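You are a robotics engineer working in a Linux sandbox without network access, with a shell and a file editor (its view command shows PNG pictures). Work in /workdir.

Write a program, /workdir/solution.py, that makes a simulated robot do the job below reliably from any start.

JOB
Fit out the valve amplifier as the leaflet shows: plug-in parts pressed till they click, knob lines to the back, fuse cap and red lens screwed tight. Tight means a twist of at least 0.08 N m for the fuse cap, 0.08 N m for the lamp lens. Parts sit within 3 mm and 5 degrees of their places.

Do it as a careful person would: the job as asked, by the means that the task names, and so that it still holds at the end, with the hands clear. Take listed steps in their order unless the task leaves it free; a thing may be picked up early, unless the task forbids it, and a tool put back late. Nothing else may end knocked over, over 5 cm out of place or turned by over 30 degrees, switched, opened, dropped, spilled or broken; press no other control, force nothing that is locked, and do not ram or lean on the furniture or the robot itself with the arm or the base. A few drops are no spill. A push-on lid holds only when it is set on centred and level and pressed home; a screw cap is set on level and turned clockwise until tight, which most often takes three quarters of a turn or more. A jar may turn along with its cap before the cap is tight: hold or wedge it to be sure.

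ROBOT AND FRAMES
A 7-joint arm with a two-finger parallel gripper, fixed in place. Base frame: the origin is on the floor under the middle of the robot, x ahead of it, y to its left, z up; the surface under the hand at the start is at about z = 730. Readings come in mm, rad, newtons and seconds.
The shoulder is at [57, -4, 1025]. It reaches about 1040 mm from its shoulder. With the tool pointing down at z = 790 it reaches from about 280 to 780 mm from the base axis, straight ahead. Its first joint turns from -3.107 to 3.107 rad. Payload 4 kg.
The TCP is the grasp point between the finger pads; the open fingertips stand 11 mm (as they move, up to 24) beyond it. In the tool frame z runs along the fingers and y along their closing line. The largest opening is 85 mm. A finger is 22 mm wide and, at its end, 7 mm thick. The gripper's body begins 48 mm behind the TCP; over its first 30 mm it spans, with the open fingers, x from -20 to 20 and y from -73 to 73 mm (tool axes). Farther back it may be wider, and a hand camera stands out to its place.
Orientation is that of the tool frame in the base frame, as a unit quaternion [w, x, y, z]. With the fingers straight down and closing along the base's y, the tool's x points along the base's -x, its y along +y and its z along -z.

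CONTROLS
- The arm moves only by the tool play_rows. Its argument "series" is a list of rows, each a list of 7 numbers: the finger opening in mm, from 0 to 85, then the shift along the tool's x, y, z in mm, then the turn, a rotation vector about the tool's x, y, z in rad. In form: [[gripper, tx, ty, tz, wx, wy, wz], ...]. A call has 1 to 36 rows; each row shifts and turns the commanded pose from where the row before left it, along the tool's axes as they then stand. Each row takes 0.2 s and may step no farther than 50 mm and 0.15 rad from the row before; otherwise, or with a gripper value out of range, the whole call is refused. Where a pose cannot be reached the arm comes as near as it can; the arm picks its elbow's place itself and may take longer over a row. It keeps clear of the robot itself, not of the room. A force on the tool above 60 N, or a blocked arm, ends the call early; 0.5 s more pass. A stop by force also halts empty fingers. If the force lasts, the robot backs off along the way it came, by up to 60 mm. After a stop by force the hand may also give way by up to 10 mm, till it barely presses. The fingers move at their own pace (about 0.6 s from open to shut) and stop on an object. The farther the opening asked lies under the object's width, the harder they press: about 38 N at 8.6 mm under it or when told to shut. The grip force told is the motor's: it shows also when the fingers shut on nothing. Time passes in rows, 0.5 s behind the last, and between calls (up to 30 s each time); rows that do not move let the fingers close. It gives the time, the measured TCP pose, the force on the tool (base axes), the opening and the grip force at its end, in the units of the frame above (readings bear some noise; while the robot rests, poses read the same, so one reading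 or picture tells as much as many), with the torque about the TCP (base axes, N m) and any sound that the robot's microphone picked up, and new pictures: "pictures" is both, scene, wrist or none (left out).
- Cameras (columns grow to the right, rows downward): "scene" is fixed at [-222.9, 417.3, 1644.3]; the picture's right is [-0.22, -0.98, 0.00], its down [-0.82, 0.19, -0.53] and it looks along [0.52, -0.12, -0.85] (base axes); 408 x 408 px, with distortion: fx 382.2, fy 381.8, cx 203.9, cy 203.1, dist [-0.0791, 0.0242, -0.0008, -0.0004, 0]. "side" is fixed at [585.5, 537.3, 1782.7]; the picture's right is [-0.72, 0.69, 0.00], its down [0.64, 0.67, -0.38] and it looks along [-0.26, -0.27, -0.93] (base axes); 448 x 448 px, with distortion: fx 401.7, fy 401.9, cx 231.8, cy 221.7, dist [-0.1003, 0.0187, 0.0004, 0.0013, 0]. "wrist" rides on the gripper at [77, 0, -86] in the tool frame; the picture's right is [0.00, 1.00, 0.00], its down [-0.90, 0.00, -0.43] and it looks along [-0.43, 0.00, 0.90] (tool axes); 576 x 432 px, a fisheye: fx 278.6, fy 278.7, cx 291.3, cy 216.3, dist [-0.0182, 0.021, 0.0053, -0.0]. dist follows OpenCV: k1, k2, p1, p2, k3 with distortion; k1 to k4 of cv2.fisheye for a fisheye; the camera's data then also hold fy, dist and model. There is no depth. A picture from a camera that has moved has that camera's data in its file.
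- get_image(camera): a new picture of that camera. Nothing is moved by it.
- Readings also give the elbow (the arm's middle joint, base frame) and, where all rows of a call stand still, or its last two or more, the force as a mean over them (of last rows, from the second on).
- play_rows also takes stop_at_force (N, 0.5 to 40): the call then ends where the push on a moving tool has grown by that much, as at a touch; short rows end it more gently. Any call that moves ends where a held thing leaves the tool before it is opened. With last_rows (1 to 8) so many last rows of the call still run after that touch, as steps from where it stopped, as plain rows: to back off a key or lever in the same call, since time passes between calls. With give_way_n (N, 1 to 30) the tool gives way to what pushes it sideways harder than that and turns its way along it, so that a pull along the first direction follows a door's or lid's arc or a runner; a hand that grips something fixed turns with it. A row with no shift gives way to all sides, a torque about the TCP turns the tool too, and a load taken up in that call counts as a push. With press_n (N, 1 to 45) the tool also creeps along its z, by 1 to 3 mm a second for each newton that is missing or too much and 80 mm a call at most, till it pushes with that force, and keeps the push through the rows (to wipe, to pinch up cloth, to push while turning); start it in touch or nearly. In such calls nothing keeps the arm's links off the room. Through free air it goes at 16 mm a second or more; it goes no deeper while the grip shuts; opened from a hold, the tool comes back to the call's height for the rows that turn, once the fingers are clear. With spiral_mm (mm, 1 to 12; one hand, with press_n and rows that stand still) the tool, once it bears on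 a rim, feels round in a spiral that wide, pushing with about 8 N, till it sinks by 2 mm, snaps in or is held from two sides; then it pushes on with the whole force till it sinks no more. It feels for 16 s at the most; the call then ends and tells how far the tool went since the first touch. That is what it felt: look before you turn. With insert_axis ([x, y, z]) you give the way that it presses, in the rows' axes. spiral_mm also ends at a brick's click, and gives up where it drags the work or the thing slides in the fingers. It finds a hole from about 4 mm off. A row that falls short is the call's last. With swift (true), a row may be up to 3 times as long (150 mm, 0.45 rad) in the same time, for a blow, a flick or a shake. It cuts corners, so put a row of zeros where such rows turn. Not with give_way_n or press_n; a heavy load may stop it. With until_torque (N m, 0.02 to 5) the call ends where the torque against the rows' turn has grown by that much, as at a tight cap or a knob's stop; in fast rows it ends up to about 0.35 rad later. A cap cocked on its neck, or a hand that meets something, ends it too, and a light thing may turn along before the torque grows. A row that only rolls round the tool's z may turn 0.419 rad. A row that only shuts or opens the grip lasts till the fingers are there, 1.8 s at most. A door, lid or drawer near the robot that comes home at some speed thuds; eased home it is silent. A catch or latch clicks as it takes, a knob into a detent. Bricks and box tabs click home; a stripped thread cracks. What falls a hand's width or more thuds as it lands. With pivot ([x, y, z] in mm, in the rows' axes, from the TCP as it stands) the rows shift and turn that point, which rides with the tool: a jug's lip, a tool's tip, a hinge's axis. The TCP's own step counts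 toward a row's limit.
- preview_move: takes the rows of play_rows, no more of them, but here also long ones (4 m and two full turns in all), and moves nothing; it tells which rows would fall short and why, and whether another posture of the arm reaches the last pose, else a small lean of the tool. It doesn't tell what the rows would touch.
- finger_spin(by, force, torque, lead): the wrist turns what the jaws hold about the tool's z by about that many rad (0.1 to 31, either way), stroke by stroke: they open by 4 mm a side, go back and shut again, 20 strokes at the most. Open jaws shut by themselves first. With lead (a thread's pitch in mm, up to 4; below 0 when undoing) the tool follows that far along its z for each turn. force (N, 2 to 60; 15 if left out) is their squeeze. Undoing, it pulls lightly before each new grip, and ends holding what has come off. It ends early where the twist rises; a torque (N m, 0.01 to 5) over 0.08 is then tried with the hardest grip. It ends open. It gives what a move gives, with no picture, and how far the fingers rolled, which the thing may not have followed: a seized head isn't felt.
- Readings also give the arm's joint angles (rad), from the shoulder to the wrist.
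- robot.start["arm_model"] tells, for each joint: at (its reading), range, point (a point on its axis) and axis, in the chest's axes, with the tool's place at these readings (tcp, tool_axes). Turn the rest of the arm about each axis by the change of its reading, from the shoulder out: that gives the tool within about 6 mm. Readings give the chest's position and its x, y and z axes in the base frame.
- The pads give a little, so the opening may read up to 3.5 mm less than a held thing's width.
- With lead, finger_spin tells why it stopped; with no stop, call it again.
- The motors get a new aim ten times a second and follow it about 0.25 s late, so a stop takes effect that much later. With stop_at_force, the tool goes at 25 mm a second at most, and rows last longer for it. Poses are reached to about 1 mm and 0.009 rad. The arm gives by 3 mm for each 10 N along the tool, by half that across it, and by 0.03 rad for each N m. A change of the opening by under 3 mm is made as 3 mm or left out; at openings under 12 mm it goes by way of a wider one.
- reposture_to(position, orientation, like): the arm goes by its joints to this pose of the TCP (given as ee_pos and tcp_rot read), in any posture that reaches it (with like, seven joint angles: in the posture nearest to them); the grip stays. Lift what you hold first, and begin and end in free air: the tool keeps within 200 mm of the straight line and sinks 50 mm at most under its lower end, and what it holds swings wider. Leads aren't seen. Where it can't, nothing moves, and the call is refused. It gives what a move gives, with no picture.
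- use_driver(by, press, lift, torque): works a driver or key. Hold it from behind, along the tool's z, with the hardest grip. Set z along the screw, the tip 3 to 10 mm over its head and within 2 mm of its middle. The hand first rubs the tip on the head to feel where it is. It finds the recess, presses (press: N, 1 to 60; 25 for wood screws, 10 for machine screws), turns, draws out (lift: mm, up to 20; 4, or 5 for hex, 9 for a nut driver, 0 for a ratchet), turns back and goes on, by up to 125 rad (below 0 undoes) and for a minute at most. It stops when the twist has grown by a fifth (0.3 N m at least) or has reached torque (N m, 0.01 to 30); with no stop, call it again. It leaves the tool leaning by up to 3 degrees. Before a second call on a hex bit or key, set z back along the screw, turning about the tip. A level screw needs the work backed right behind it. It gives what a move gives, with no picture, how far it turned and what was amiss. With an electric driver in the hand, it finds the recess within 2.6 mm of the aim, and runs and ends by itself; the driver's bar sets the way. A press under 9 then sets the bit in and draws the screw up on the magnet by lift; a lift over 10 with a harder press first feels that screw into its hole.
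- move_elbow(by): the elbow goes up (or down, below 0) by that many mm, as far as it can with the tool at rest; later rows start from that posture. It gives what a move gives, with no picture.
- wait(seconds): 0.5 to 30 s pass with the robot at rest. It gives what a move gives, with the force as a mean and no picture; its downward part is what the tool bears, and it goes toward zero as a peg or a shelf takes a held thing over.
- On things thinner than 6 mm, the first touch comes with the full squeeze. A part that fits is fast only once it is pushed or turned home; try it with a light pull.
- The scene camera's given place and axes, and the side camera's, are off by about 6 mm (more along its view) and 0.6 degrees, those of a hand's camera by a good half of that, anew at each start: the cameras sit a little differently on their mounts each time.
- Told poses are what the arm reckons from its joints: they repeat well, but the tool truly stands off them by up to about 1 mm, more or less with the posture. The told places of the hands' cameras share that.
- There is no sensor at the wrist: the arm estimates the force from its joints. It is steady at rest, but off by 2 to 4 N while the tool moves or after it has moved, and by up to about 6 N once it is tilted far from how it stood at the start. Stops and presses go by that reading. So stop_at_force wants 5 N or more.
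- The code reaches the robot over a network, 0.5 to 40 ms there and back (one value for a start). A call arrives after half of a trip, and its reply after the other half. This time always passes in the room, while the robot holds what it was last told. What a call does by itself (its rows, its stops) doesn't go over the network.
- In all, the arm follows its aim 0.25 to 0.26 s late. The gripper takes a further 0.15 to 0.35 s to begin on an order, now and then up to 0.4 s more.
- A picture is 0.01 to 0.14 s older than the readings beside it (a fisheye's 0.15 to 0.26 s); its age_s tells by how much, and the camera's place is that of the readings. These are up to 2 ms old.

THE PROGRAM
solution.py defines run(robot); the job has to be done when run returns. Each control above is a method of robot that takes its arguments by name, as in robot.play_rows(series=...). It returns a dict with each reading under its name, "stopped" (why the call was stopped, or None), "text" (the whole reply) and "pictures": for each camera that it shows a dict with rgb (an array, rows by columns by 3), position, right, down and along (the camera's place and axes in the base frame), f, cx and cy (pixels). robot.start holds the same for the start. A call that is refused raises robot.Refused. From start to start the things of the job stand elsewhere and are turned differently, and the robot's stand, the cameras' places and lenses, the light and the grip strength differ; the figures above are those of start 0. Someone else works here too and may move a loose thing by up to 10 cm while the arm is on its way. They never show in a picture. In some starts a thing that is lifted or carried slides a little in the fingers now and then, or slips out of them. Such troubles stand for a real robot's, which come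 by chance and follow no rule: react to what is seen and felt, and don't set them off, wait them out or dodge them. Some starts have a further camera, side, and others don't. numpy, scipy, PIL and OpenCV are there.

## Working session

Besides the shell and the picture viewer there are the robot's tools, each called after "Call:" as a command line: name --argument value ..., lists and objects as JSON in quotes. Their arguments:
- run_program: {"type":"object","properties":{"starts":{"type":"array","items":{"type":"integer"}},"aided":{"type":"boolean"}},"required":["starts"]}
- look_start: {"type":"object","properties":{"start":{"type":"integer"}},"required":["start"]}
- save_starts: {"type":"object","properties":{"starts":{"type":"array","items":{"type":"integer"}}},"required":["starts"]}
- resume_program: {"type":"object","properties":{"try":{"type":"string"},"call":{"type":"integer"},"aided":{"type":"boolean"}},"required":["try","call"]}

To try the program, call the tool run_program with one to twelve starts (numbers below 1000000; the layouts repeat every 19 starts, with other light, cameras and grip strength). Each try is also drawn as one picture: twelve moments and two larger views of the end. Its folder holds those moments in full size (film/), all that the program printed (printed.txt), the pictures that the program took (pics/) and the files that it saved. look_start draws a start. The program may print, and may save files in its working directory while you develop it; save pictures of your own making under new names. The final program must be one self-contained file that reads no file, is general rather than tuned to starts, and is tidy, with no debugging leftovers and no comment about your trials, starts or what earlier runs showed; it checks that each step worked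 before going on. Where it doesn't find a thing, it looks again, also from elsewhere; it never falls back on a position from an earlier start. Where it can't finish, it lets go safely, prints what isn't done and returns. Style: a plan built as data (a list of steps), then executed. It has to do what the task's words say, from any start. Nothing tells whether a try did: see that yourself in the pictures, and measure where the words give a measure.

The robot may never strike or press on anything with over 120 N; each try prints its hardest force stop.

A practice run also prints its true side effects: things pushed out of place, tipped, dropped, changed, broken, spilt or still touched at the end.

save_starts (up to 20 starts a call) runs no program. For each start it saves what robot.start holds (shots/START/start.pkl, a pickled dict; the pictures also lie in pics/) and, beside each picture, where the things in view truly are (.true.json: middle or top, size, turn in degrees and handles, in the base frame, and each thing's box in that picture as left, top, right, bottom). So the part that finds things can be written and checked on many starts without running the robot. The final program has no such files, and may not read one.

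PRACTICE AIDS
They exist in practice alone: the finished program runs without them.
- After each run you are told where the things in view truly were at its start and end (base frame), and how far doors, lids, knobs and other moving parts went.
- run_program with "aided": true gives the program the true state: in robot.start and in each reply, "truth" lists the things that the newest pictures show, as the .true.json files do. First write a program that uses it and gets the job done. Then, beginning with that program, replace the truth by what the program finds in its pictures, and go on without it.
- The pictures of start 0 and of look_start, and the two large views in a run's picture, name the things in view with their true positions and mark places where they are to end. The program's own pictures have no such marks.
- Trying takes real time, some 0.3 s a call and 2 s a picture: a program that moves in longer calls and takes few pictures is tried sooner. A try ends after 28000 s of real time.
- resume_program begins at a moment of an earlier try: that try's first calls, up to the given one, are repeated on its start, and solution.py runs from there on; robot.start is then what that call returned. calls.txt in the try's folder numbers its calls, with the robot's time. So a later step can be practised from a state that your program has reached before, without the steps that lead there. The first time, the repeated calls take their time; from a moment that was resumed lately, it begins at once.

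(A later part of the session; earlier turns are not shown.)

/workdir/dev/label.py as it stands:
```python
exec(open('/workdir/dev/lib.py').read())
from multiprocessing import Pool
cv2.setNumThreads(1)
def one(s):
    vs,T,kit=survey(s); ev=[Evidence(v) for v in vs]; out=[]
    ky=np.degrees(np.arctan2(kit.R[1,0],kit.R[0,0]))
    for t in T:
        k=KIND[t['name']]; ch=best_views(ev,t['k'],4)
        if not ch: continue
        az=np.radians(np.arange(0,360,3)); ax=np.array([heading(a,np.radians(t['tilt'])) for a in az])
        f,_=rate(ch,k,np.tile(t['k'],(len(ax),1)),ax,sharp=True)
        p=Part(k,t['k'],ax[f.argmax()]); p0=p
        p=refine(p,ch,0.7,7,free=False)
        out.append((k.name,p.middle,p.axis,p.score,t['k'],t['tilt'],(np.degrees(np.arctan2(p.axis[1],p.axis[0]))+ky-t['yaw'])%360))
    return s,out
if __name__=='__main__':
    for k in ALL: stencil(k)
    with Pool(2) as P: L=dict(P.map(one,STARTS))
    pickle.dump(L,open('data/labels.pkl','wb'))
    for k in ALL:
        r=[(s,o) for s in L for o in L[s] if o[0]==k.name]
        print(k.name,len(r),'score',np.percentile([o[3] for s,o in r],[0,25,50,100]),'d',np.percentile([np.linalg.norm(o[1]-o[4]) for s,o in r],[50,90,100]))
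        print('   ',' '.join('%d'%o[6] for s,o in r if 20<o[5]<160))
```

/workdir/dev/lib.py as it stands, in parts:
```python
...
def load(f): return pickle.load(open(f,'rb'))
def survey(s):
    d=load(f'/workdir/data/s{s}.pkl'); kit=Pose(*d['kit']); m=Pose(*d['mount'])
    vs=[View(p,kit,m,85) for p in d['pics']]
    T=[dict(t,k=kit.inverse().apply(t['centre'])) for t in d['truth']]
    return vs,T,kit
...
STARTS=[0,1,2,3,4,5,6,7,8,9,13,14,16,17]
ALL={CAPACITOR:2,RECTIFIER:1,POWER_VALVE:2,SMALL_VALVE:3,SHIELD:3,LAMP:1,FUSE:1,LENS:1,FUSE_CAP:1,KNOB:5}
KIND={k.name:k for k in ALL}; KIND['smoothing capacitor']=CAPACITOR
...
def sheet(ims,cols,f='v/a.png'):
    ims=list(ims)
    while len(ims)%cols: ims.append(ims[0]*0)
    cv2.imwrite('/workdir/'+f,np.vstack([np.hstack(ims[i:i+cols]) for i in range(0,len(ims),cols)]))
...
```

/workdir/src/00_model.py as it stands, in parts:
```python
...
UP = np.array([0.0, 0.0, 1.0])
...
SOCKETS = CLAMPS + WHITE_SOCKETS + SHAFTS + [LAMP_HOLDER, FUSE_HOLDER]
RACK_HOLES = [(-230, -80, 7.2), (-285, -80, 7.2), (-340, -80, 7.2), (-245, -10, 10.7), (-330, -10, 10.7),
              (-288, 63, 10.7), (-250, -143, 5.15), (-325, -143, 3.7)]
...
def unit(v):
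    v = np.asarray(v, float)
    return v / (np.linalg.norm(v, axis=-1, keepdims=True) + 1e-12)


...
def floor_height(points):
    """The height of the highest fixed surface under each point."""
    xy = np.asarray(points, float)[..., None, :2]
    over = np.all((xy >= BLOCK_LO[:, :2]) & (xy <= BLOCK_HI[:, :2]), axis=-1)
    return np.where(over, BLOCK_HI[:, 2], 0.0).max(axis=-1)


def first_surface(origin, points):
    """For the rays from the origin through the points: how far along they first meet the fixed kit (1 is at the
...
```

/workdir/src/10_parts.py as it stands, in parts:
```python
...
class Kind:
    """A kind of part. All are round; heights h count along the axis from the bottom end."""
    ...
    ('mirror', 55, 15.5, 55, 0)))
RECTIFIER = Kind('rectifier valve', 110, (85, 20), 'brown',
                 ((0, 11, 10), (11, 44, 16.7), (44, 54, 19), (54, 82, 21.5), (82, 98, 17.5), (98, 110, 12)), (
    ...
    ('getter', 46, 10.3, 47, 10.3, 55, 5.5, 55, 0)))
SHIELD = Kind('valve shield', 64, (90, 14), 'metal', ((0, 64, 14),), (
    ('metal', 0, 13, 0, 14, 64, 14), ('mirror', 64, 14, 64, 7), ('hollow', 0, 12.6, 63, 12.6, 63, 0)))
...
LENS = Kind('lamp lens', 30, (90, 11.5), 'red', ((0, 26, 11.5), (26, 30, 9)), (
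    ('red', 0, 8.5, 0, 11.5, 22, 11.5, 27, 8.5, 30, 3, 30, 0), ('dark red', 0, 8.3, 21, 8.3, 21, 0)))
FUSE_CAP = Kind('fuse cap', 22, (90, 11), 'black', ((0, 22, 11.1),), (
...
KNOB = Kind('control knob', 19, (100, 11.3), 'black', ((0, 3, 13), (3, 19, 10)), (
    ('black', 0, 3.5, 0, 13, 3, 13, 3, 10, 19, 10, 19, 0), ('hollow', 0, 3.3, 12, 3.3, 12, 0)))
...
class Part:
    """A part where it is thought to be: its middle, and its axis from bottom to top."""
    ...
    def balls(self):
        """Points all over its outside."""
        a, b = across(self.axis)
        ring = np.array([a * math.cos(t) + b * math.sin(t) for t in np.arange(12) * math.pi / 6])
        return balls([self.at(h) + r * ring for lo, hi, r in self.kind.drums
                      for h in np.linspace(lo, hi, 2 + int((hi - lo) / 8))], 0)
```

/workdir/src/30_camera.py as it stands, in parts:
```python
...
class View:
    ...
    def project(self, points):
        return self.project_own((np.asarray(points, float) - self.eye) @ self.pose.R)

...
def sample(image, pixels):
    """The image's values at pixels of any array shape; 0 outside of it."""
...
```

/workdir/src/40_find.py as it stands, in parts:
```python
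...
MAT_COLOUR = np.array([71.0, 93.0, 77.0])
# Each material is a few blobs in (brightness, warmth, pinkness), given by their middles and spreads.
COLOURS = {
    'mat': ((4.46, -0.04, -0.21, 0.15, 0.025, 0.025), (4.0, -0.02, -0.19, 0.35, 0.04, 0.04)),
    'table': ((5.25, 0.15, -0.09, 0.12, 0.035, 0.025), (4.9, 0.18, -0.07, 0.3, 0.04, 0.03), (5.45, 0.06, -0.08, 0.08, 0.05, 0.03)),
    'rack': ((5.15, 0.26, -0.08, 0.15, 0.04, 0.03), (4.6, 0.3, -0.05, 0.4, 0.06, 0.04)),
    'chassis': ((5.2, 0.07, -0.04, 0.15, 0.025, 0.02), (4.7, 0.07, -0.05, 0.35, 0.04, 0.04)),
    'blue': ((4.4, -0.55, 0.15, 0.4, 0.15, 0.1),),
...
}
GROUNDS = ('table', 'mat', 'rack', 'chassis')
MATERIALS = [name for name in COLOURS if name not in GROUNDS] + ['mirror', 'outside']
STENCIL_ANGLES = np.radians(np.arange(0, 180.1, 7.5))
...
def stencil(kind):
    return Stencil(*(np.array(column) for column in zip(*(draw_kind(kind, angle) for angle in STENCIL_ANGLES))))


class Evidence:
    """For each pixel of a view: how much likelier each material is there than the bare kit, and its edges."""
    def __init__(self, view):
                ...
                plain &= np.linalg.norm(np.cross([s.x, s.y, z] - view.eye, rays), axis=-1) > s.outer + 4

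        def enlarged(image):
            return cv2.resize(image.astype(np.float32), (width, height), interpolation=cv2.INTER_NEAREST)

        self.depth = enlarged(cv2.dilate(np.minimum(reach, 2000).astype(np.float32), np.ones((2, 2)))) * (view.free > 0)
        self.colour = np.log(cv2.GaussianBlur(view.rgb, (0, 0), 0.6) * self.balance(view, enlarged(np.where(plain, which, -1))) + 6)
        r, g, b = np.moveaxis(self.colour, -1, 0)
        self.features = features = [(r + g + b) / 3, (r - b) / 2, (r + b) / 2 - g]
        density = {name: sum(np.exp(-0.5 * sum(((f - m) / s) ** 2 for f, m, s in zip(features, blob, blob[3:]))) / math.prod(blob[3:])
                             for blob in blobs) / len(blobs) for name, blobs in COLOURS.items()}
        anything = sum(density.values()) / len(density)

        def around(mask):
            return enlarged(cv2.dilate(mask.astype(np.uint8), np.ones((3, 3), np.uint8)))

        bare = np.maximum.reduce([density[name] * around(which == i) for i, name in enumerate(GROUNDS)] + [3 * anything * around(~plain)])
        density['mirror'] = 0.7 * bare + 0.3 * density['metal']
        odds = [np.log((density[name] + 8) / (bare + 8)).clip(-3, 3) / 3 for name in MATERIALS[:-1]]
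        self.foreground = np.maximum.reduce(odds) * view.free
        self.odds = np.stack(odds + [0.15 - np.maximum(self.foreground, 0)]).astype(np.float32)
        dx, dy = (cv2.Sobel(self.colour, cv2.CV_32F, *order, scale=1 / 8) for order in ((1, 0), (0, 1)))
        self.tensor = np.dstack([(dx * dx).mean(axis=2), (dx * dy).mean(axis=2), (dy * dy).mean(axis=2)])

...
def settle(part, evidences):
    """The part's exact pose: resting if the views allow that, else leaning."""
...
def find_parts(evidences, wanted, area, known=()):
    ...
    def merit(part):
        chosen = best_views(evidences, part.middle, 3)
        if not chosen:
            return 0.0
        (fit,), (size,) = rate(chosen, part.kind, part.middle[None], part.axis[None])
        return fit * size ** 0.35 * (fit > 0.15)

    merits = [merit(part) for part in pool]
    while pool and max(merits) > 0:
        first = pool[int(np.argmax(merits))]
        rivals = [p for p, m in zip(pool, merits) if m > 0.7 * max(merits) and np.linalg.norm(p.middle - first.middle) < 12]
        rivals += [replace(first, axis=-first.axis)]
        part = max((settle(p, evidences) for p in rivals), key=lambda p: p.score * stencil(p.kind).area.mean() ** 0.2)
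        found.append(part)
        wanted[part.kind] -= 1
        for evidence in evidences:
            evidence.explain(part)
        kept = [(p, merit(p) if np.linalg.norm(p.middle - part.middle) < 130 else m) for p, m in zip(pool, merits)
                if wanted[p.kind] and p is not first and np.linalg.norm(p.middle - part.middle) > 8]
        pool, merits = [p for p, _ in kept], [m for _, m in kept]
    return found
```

View /workdir/v/a.png

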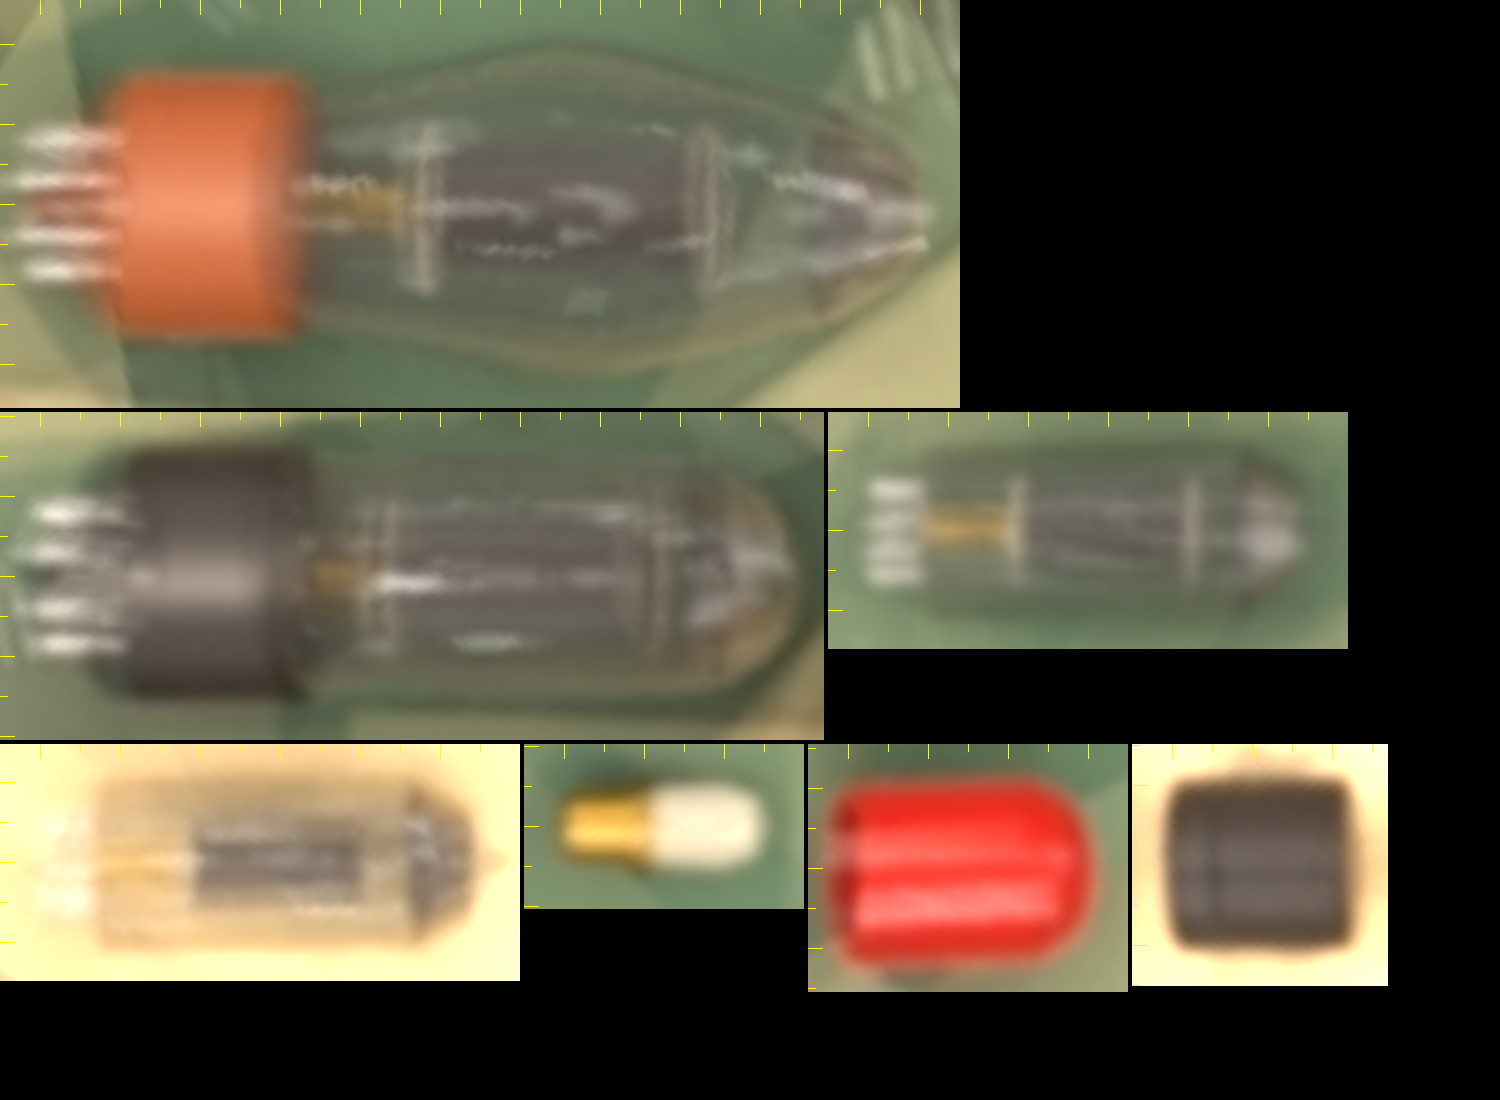

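```bash
cd /workdir && export OMP_NUM_THREADS=1 && python - <<'E'
import re
s=open('src/10_parts.py').read()
a=s.index("RECTIFIER = Kind"); b=s.index("SHIELD = Kind")
s=s[:a]+'''RECTIFIER = Kind('rectifier valve', 110, (85, 20), 'getter',
                 ((0, 11, 10), (11, 44, 16.7), (44, 54, 19), (54, 82, 21.5), (82, 98, 17.5), (98, 110, 12)), (
    ('pins', 0, 0, 0, 9.5, 11, 9.5), ('brown', 11, 0, 11, 16.5, 33, 16.5, 33, 0), ('glass', 33, 13.5, 67, 21.3, 97, 13),
    ('stem', 33, 2.5, 47, 2.5), ('mica', 47.7, 0, 47.7, 10.5, 49.3, 10.5, 49.3, 8), ('plate', 49.3, 8, 82.5, 8),
    ('mica', 82.5, 8, 82.5, 10.5, 84, 10.5, 84, 0), ('getter', 97, 0, 97, 12.7, 110, 5.5, 110, 0)))
POWER_VALVE = Kind('power valve', 93, (92, 16), 'getter', ((0, 11, 10), (11, 35, 16.5), (35, 86, 15), (86, 93, 12)), (
    ('pins', 0, 0, 0, 9.5, 11, 9.5), ('black', 11, 0, 11, 16.3, 33, 16.3, 33, 0), ('glass', 33, 15, 83, 15),
    ('stem', 33, 2.5, 42.7, 2.5), ('mica', 42.7, 0, 42.7, 10, 44.3, 10, 44.3, 8), ('plate', 44.3, 8, 76.7, 8),
    ('mica', 76.7, 8, 76.7, 10, 78.3, 10, 78.3, 0), ('getter', 83, 0, 83, 14.3, 93, 7, 93, 0)))
SMALL_VALVE = Kind('small valve', 55, (90, 10.6), 'getter', ((0, 7, 6.2), (7, 50, 10.8), (50, 57, 8)), (
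    ('pins', 0, 0, 0, 6.5, 7, 6.5), ('glass', 7, 0, 7, 10.7, 46.5, 10.7), ('stem', 7, 2, 17.8, 2),
    ('mica', 17.8, 0, 17.8, 6.8, 19.3, 6.8, 19.3, 4.7), ('plate', 19.3, 4.7, 39.8, 4.7),
    ('mica', 39.8, 4.7, 39.8, 6.8, 41.3, 6.8, 41.3, 0), ('getter', 46.5, 0, 46.5, 9.8, 54.5, 4.7, 54.5, 0)))
'''+s[b:]
open('src/10_parts.py','w').write(s)
s=open('src/40_find.py').read()
s=s.replace("    'pins':","    'stem': ((4.6, 0.2, -0.1, 0.3, 0.1, 0.06),),\n    'mica': ((4.6, 0.08, -0.04, 0.3, 0.05, 0.04),),\n    'pins':")
open('src/40_find.py','w').write(s)
E
cat > dev/learn.py <<'E'
exec(open('/workdir/dev/lib.py').read())
from multiprocessing import Pool
cv2.setNumThreads(1)
L=load('data/labels.pkl')
def frame(p,v):
    d=unit(v.eye-p.middle); c=p.axis@d; f=unit(d-p.axis*c+1e-6); return np.stack([p.axis,f,np.cross(p.axis,f)]),int(round(np.arccos(np.clip(c,-1,1))/STENCIL_ANGLES[1]))
def one(s):
    vs,T,kit=survey(s); P=[Part(KIND[o[0]],o[1],o[2]) for o in L[s]]; out={}
    P+=[Part(KNOB,np.array([x,y,751.]),UP) for x in (228,284) for y in (-137,-70) if not any(np.linalg.norm(p.middle-[x,y,751])<15 for p in P)]
    rng=np.random.default_rng(s)
    for v in vs[6:]:
        e=Evidence(v); F=np.dstack(e.features).astype(np.float32); masks=[]
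        for p in P:
            m=np.zeros(e.depth.shape,np.uint8); cv2.fillConvexPoly(m,cv2.convexHull(np.rint(v.project(p.balls()[:,:3])).astype(np.int32)),1); masks.append(m)
        tot=sum(masks)
        for p,m in list(zip(P,masks))[:len(L[s])]:
            dist=np.linalg.norm(p.middle-v.eye)
            if dist>340: continue
            Fm,i=frame(p,v); st=stencil(p.kind); pts=st.spots[i]@Fm+p.middle; px=v.project(pts)
            ok=(sample(e.depth,px)>np.linalg.norm(pts-v.eye,axis=1)-4)&(sample((tot-m).astype(np.float32),px)==0)&(sample(v.free,px)>.99)
            f=sample(F,px); _,g=first_surface(v.eye,pts)
            for mat,x,gg in zip(st.materials[i][ok],f[ok],g[ok]): out.setdefault(MATERIALS[mat],[]).append([*x,gg,list(ALL).index(p.kind)])
        pts=np.column_stack([rng.uniform(-520,520,3000),rng.uniform(-220,230,3000),np.zeros(3000)]); pts[:,2]=floor_height(pts)+.01
        px=v.project(pts); r,g=first_surface(v.eye,pts); dist=np.linalg.norm(pts-v.eye,axis=1)
        ok=(r>.99)&(g>=0)&(g<4)&(dist<340)&(sample(cv2.erode(v.free,np.ones((7,7))),px)>.99)&(sample(cv2.dilate(tot,np.ones((7,7))).astype(np.float32),px)==0)
        for d in ((4,0,0),(-4,0,0),(0,4,0),(0,-4,0)): ok&=first_surface(v.eye,pts+d)[1]==g
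        for x,y,rr in RACK_HOLES: ok&=np.hypot(pts[:,0]-x,pts[:,1]-y)>rr+3
        for k in SOCKETS: ok&=np.hypot(pts[:,0]-k.x,pts[:,1]-k.y)>k.outer+14
        ok&=~((pts[:,0]>40)&(pts[:,0]<200)&(pts[:,1]<-120))
        for x,gg in zip(sample(F,px)[ok],g[ok]): out.setdefault(GROUNDS[gg],[]).append([*x,gg,-1])
    return out
if __name__=='__main__':
    for k in ALL: stencil(k)
    D={}
    with Pool(2) as P:
        for o in P.imap(one,STARTS):
            for k in o: D.setdefault(k,[]).extend(o[k])
    D={k:np.array(x) for k,x in D.items()}; pickle.dump(D,open('data/colours.pkl','wb'))
    ims=[]
    for k,x in D.items():
        im=np.zeros((170,300,3),np.uint8); y=x[np.random.permutation(len(x))[:4000]]
        for f in y:
            c=[(80,200,255),(80,255,80),(0,128,255),(255,255,255)][int(f[3])] if 0<=f[3]<4 else (255,0,0)
            for ox,val in ((75,f[1]),(225,f[2])):
                a,b=int(ox+val*110),int((5.8-f[0])*55)
                if 0<=a<300 and 0<=b<170: im[b,a]=c
        for ox in (75,225): im[::4,ox]=128
        im[:,0]=90; im[0]=90
        cv2.putText(im,'%s %d'%(k,len(x)),(3,165),0,.45,(0,255,255),1); ims.append(im)
    sheet(ims,5)
E
python dev/label.py | grep score; python dev/learn.py
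```

```text
capacitor 28 score [0.77 0.91 0.95 1.09] d [1.18 1.63 2.27]
rectifier valve 14 score [0.23 0.26 0.36 0.85] d [1.24 2.64 3.01]
power valve 28 score [0.31 0.37 0.78 0.95] d [1.19 1.9  2.94]
small valve 42 score [0.35 0.55 0.69 0.96] d [1.21 2.04 3.02]
valve shield 42 score [0.37 0.93 1.06 1.3 ] d [0.9  1.66 2.39]
pilot lamp 14 score [0.53 0.72 0.92 1.  ] d [1.31 1.67 1.73]
fuse 14 score [0.1  0.13 0.16 0.24] d [1.33 1.94 2.24]
lamp lens 14 score [0.85 0.9  0.94 1.05] d [1.   2.03 2.15]
fuse cap 14 score [0.8  0.82 0.86 1.04] d [0.92 1.67 1.86]
control knob 30 score [0.8  0.91 0.92 1.04] d [1.08 2.16 2.84]
```

View /workdir/v/a.png

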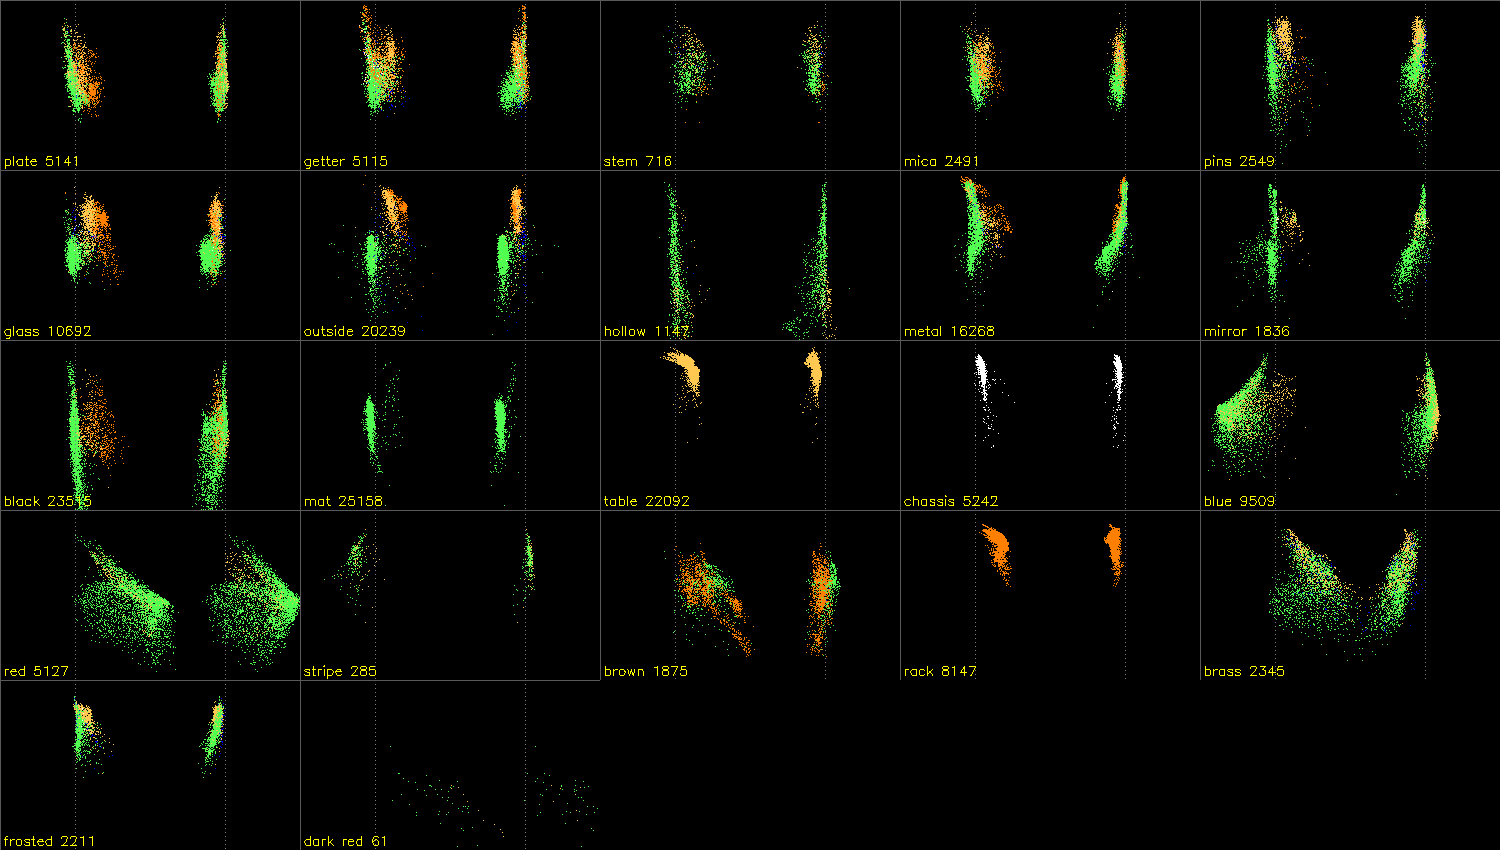

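```bash
cd /workdir && export OMP_NUM_THREADS=1 && cat > dev/gmm.py <<'E'
import numpy as np,pickle,re
D=pickle.load(open('/workdir/data/colours.pkl','rb'))
K=dict(mat=2,table=3,rack=3,chassis=2,blue=2,stripe=1,red=2,brown=2,black=3,hollow=2,metal=3,brass=2,frosted=2,plate=3,getter=3,stem=1,mica=2,pins=3,glass=3)
def fit(x,k):
    best=None; rng=np.random.default_rng(0); x=x[rng.permutation(len(x))[:6000]]
    for t in range(5):
        m=x[rng.choice(len(x),k)]; s=np.tile(x.std(0),(k,1)); w=np.ones(k)/k
        for i in range(60):
            d=w*np.exp(-.5*(((x[:,None]-m)/s)**2).sum(-1))/s.prod(-1); tot=d.sum(1,keepdims=True)+1.5; r=d/tot
            n=r.sum(0); w=n/n.sum(); m=r.T@x/n[:,None]; s=np.sqrt(np.einsum('nk,nkj->kj',r,(x[:,None]-m)**2)/n[:,None]+np.array([.08,.012,.012])**2)
        ll=np.log(tot).mean()
        if best is None or ll>best[0]: best=(ll,w,m,s)
    return best[1:]
out="COLOURS = {\n"
for k,n in K.items():
    x=D[k]
    if k in('glass','plate','getter','mica','pins'): x=np.vstack([x[x[:,3]==1]]+[x[x[:,3]==0]]*2+[x[x[:,3]==2][::2]])
    w,m,s=fit(x[:,:3],n); o=np.argsort(-w)
    bl=['(%d, %s)'%(round(100*w[i]),', '.join('%d'%round(100*v) for v in [*m[i],*s[i]])) for i in o]
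    out+="    '%s': (%s%s),\n"%(k,', '.join(bl),',' if n==1 else '')
out+="}\n"; print(out)
f='/workdir/src/40_find.py'; s=open(f).read(); a=s.index('COLOURS = {'); b=s.index('GROUNDS ='); open(f,'w').write(s[:a]+out+s[b:])
E
python dev/gmm.py; python - <<'E'
f='/workdir/src/40_find.py'; s=open(f).read()
s=s.replace("# Each material is a few blobs in (brightness, warmth, pinkness), given by their middles and spreads.","# Each material is a few blobs in (brightness, warmth, pinkness): their share, middle and spread, all in hundredths.")
s=s.replace("""features = [(r + g + b) / 3, (r - b) / 2, (r + b) / 2 - g]
        density = {name: sum(np.exp(-0.5 * sum(((f - m) / s) ** 2 for f, m, s in zip(features, blob, blob[3:]))) / math.prod(blob[3:])
                             for blob in blobs) / len(blobs) for name, blobs in COLOURS.items()}""","""features = [(r + g + b) / 3, (r - b) / 2, (r + b) / 2 - g]

        def blob_density(share, *shape):
            square = sum(((100 * f - m) / s) ** 2 for f, m, s in zip(features, shape, shape[3:]))
            return 1e4 * share / math.prod(shape[3:]) / (1 + square / 8) ** 5.5

        density = {name: sum(blob_density(*blob) for blob in blobs) for name, blobs in COLOURS.items()}""")
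s=s.replace("odds = [np.log((density[name] + 8) / (bare + 8)).clip(-3, 3) / 3 for name in MATERIALS[:-1]]","bare = bare + 0.15 * anything + 3\n        odds = [np.log((density[name] + 3) / bare).clip(-3, 4) / 3 for name in MATERIALS[:-1]]")
s=s.replace("return fit * size ** 0.35 * (fit > 0.15)","return (fit - 0.08) * size")
s=s.replace("part = max((settle(p, evidences) for p in rivals), key=lambda p: p.score * stencil(p.kind).area.mean() ** 0.2)","part = max((settle(p, evidences) for p in rivals), key=lambda p: (p.score - 0.3) * stencil(p.kind).area.mean() ** 0.5)")
open(f,'w').write(s)
f='/workdir/src/10_parts.py'; s=open(f).read()
s=s.replace("('dark red', 0, 8.3","('red', 0, 8.3")
open(f,'w').write(s)
E
python dev/label.py | grep score; time python dev/tfind.py 5 13 1 17
```

```text
COLOURS = {
    'mat': ((94, 445, -4, -22, 15, 2, 2), (6, 396, -3, -22, 21, 3, 2)),
    'table': ((61, 520, 17, -7, 13, 3, 2), (29, 539, 10, -10, 11, 3, 2), (10, 546, 2, -13, 10, 4, 3)),
    'rack': ((71, 522, 24, -10, 12, 3, 2), (22, 532, 16, -10, 11, 4, 3), (7, 485, 24, -7, 17, 4, 2)),
    'chassis': ((97, 532, 6, -6, 12, 2, 2), (3, 482, 9, -6, 24, 2, 2)),
    'blue': ((58, 448, -42, 7, 17, 6, 2), (42, 456, -22, 3, 41, 13, 5)),
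    'stripe': ((100, 491, -17, 4, 25, 6, 2),),
    'red': ((57, 405, 71, 54, 24, 8, 8), (43, 429, 41, 26, 38, 12, 13)),
    'brown': ((81, 443, 25, 0, 26, 11, 6), (19, 382, 56, -5, 32, 5, 4)),
    'black': ((44, 427, 0, -1, 31, 2, 2), (39, 371, 1, -12, 52, 4, 6), (17, 414, 19, -6, 41, 8, 3)),
    'hollow': ((61, 439, 0, -2, 55, 3, 3), (39, 343, 4, -9, 44, 5, 10)),
    'metal': ((54, 522, -2, -1, 26, 4, 2), (28, 469, 7, -6, 23, 8, 3), (18, 424, -3, -17, 18, 3, 4)),
    'brass': ((70, 439, 38, -26, 33, 15, 6), (30, 496, 23, -14, 26, 7, 4)),
    'frosted': ((83, 508, 6, -6, 16, 4, 2), (17, 467, 4, -12, 17, 2, 3)),
    'plate': ((45, 425, -1, -4, 20, 3, 4), (29, 459, -3, -1, 30, 3, 2), (26, 428, 8, -4, 33, 6, 3)),
    'getter': ((53, 449, 1, -3, 31, 5, 3), (29, 467, 14, -8, 30, 4, 3), (17, 414, -1, -14, 19, 3, 4)),
    'stem': ((100, 454, 14, -10, 32, 8, 4),),
    'mica': ((68, 462, 5, -5, 29, 6, 3), (32, 435, 1, -6, 21, 3, 3)),
    'pins': ((39, 448, -2, -9, 28, 3, 5), (37, 499, 10, -7, 32, 4, 3), (23, 507, 1, -4, 21, 5, 2)),
    'glass': ((43, 426, -2, -14, 17, 3, 4), (32, 496, 13, -8, 19, 4, 2), (25, 456, 12, -8, 32, 10, 3)),
}

capacitor 28 score [1.1  1.3  1.34 1.46] d [1.15 1.69 2.29]
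rectifier valve 14 score [0.56 0.62 0.69 1.07] d [1.43 2.32 2.39]
power valve 28 score [0.62 0.71 1.02 1.14] d [1.12 2.05 2.89]
small valve 42 score [0.5  0.78 0.93 1.07] d [1.18 2.08 3.1 ]
valve shield 42 score [0.83 1.15 1.28 1.54] d [0.87 1.55 2.15]
pilot lamp 14 score [0.55 0.85 1.16 1.25] d [1.2  1.66 1.69]
fuse 14 score [0.23 0.26 0.27 0.34] d [1.16 1.47 2.17]
lamp lens 14 score [1.1  1.17 1.2  1.31] d [0.91 1.86 2.01]
fuse cap 14 score [1.21 1.24 1.26 1.37] d [0.86 1.66 1.68]
control knob 30 score [1.   1.18 1.19 1.33] d [1.05 1.9  2.52]
== 5: 18 found, 2.2+18.5 s
  MISS fuse [-324.7  -144.39  757.86] tilt 0
  MISS valve shield [229.63  -5.63 773.86] tilt 0
  off valve shield [408.54 -58.61 749.86] e [1.05 2.69 1.54] tilt 102/101 sc 1.20
  MISS fuse cap [435.41 -43.04 740.86] tilt 180
  off lamp lens [ 339.98 -138.53  756.86] e [ 1.15  1.41 -2.94] tilt 177/0 sc 1.18
  EXTRA fuse [242.5   -4.48 751.53] tilt 13 sc 0.46
== 13: 19 found, 2.1+18.2 s
  MISS fuse [-324.46 -143.51  758.63] tilt 0
  MISS power valve [-330.82  -10.61  790.63] tilt 0
  EXTRA control knob [  70.24 -148.88  751.5 ] tilt 0 sc 1.11
  EXTRA power valve [-171.87   82.06  793.39] tilt 20 sc 0.52
== 1: 17 found, 2.2+15.9 s
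  MISS fuse [-326.39 -142.57  758.13] tilt 0
  MISS small valve [-397.24 -215.98  740.13] tilt 90
  MISS small valve [-452.22 -119.72  741.13] tilt 90
  MISS power valve [-246.25   -9.07  790.13] tilt 0
  off rectifier valve [-289.25   63.84  799.13] e [ 1.31  3.14 10.6 ] tilt 2/0 sc 0.55
  MISS fuse cap [361.07 -54.71 753.13] tilt 0
  MISS control knob [ 226.58 -136.49  751.13] tilt 0
  EXTRA fuse cap [ 228.33 -136.93  745.65] tilt 176 sc 1.13
  EXTRA control knob [361.51 -55.67 753.3 ] tilt 100 sc 0.96
  EXTRA power valve [163.15   8.9  758.  ] tilt 92 sc 0.33
== 17: 17 found, 2.3+14.1 s
  MISS fuse [-325.23 -144.04  758.22] tilt 0
  off small valve [ -96.69 -195.01  752.22] e [-0.92  5.63 -6.35] tilt 139/90 sc 0.69
  off small valve [-452.15  -22.08  741.22] e [-0.35  3.14 -0.62] tilt 90/90 sc 0.77
  MISS small valve [-252.09   -5.24  770.22] tilt 35
  MISS power valve [-330.56  -10.42  790.22] tilt 0
  MISS pilot lamp [-262.08 -222.35  736.22] tilt 95
  off lamp lens [ 339.43 -136.49  757.22] e [ 1.04 -0.29 -5.87] tilt 176/0 sc 1.24
  EXTRA fuse [ 95.38 100.19 745.1 ] tilt 90 sc 0.71
capacitor 8 med|e| [0.56 0.84 0.63 0.  ] score 1.09 1.31
rectifier valve 4 med|e| [1.13 1.86 0.66 0.18] score 0.55 0.97
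power valve 5 med|e| [0.66 1.57 0.14 0.  ] score 1.0 1.09
small valve 9 med|e| [0.85 0.64 0.47 0.  ] score 0.69 0.89
valve shield 11 med|e| [0.77 0.78 0.22 0.  ] score 0.86 1.2
pilot lamp 3 med|e| [0.97 0.31 0.14 0.  ] score 0.82 1.15
lamp lens 4 med|e| [ 0.98  0.98  1.78 88.27] score 1.16 1.18
fuse cap 2 med|e| [0.45 0.53 0.42 0.  ] score 1.25 1.25
control knob 7 med|e| [0.75 0.86 0.28 0.  ] score 1.01 1.18
real	0m40.409s
user	1m13.310s
sys	0m3.301s
```

```bash
cd /workdir && export OMP_NUM_THREADS=1 && cat > /tmp/a.py <<'E'
exec(open('/workdir/dev/lib.py').read())
ims=[]
for s,i in ((1,13),(17,14),(5,7)):
    vs,T,kit=survey(s); v=vs[i]; e=Evidence(v)
    ims.append(v.rgb[:,40:540,::-1].clip(0,255).astype(np.uint8))
    for m in (('glass','plate','getter') if s!=5 else ('metal','black','hollow'),):
        o=np.dstack([e.odds[MATERIALS.index(x)] for x in m]); ims.append((o*100+110).clip(0,255).astype(np.uint8)[:,40:540])
    st=np.sqrt(e.tensor[...,0]+e.tensor[...,2]); ims.append(np.dstack([(255*st/(st+.08)).astype(np.uint8)]*3)[:,40:540])
sheet([i[20:370] for i in ims],3)
E
python /tmp/a.py
```

```text
(no output)
```

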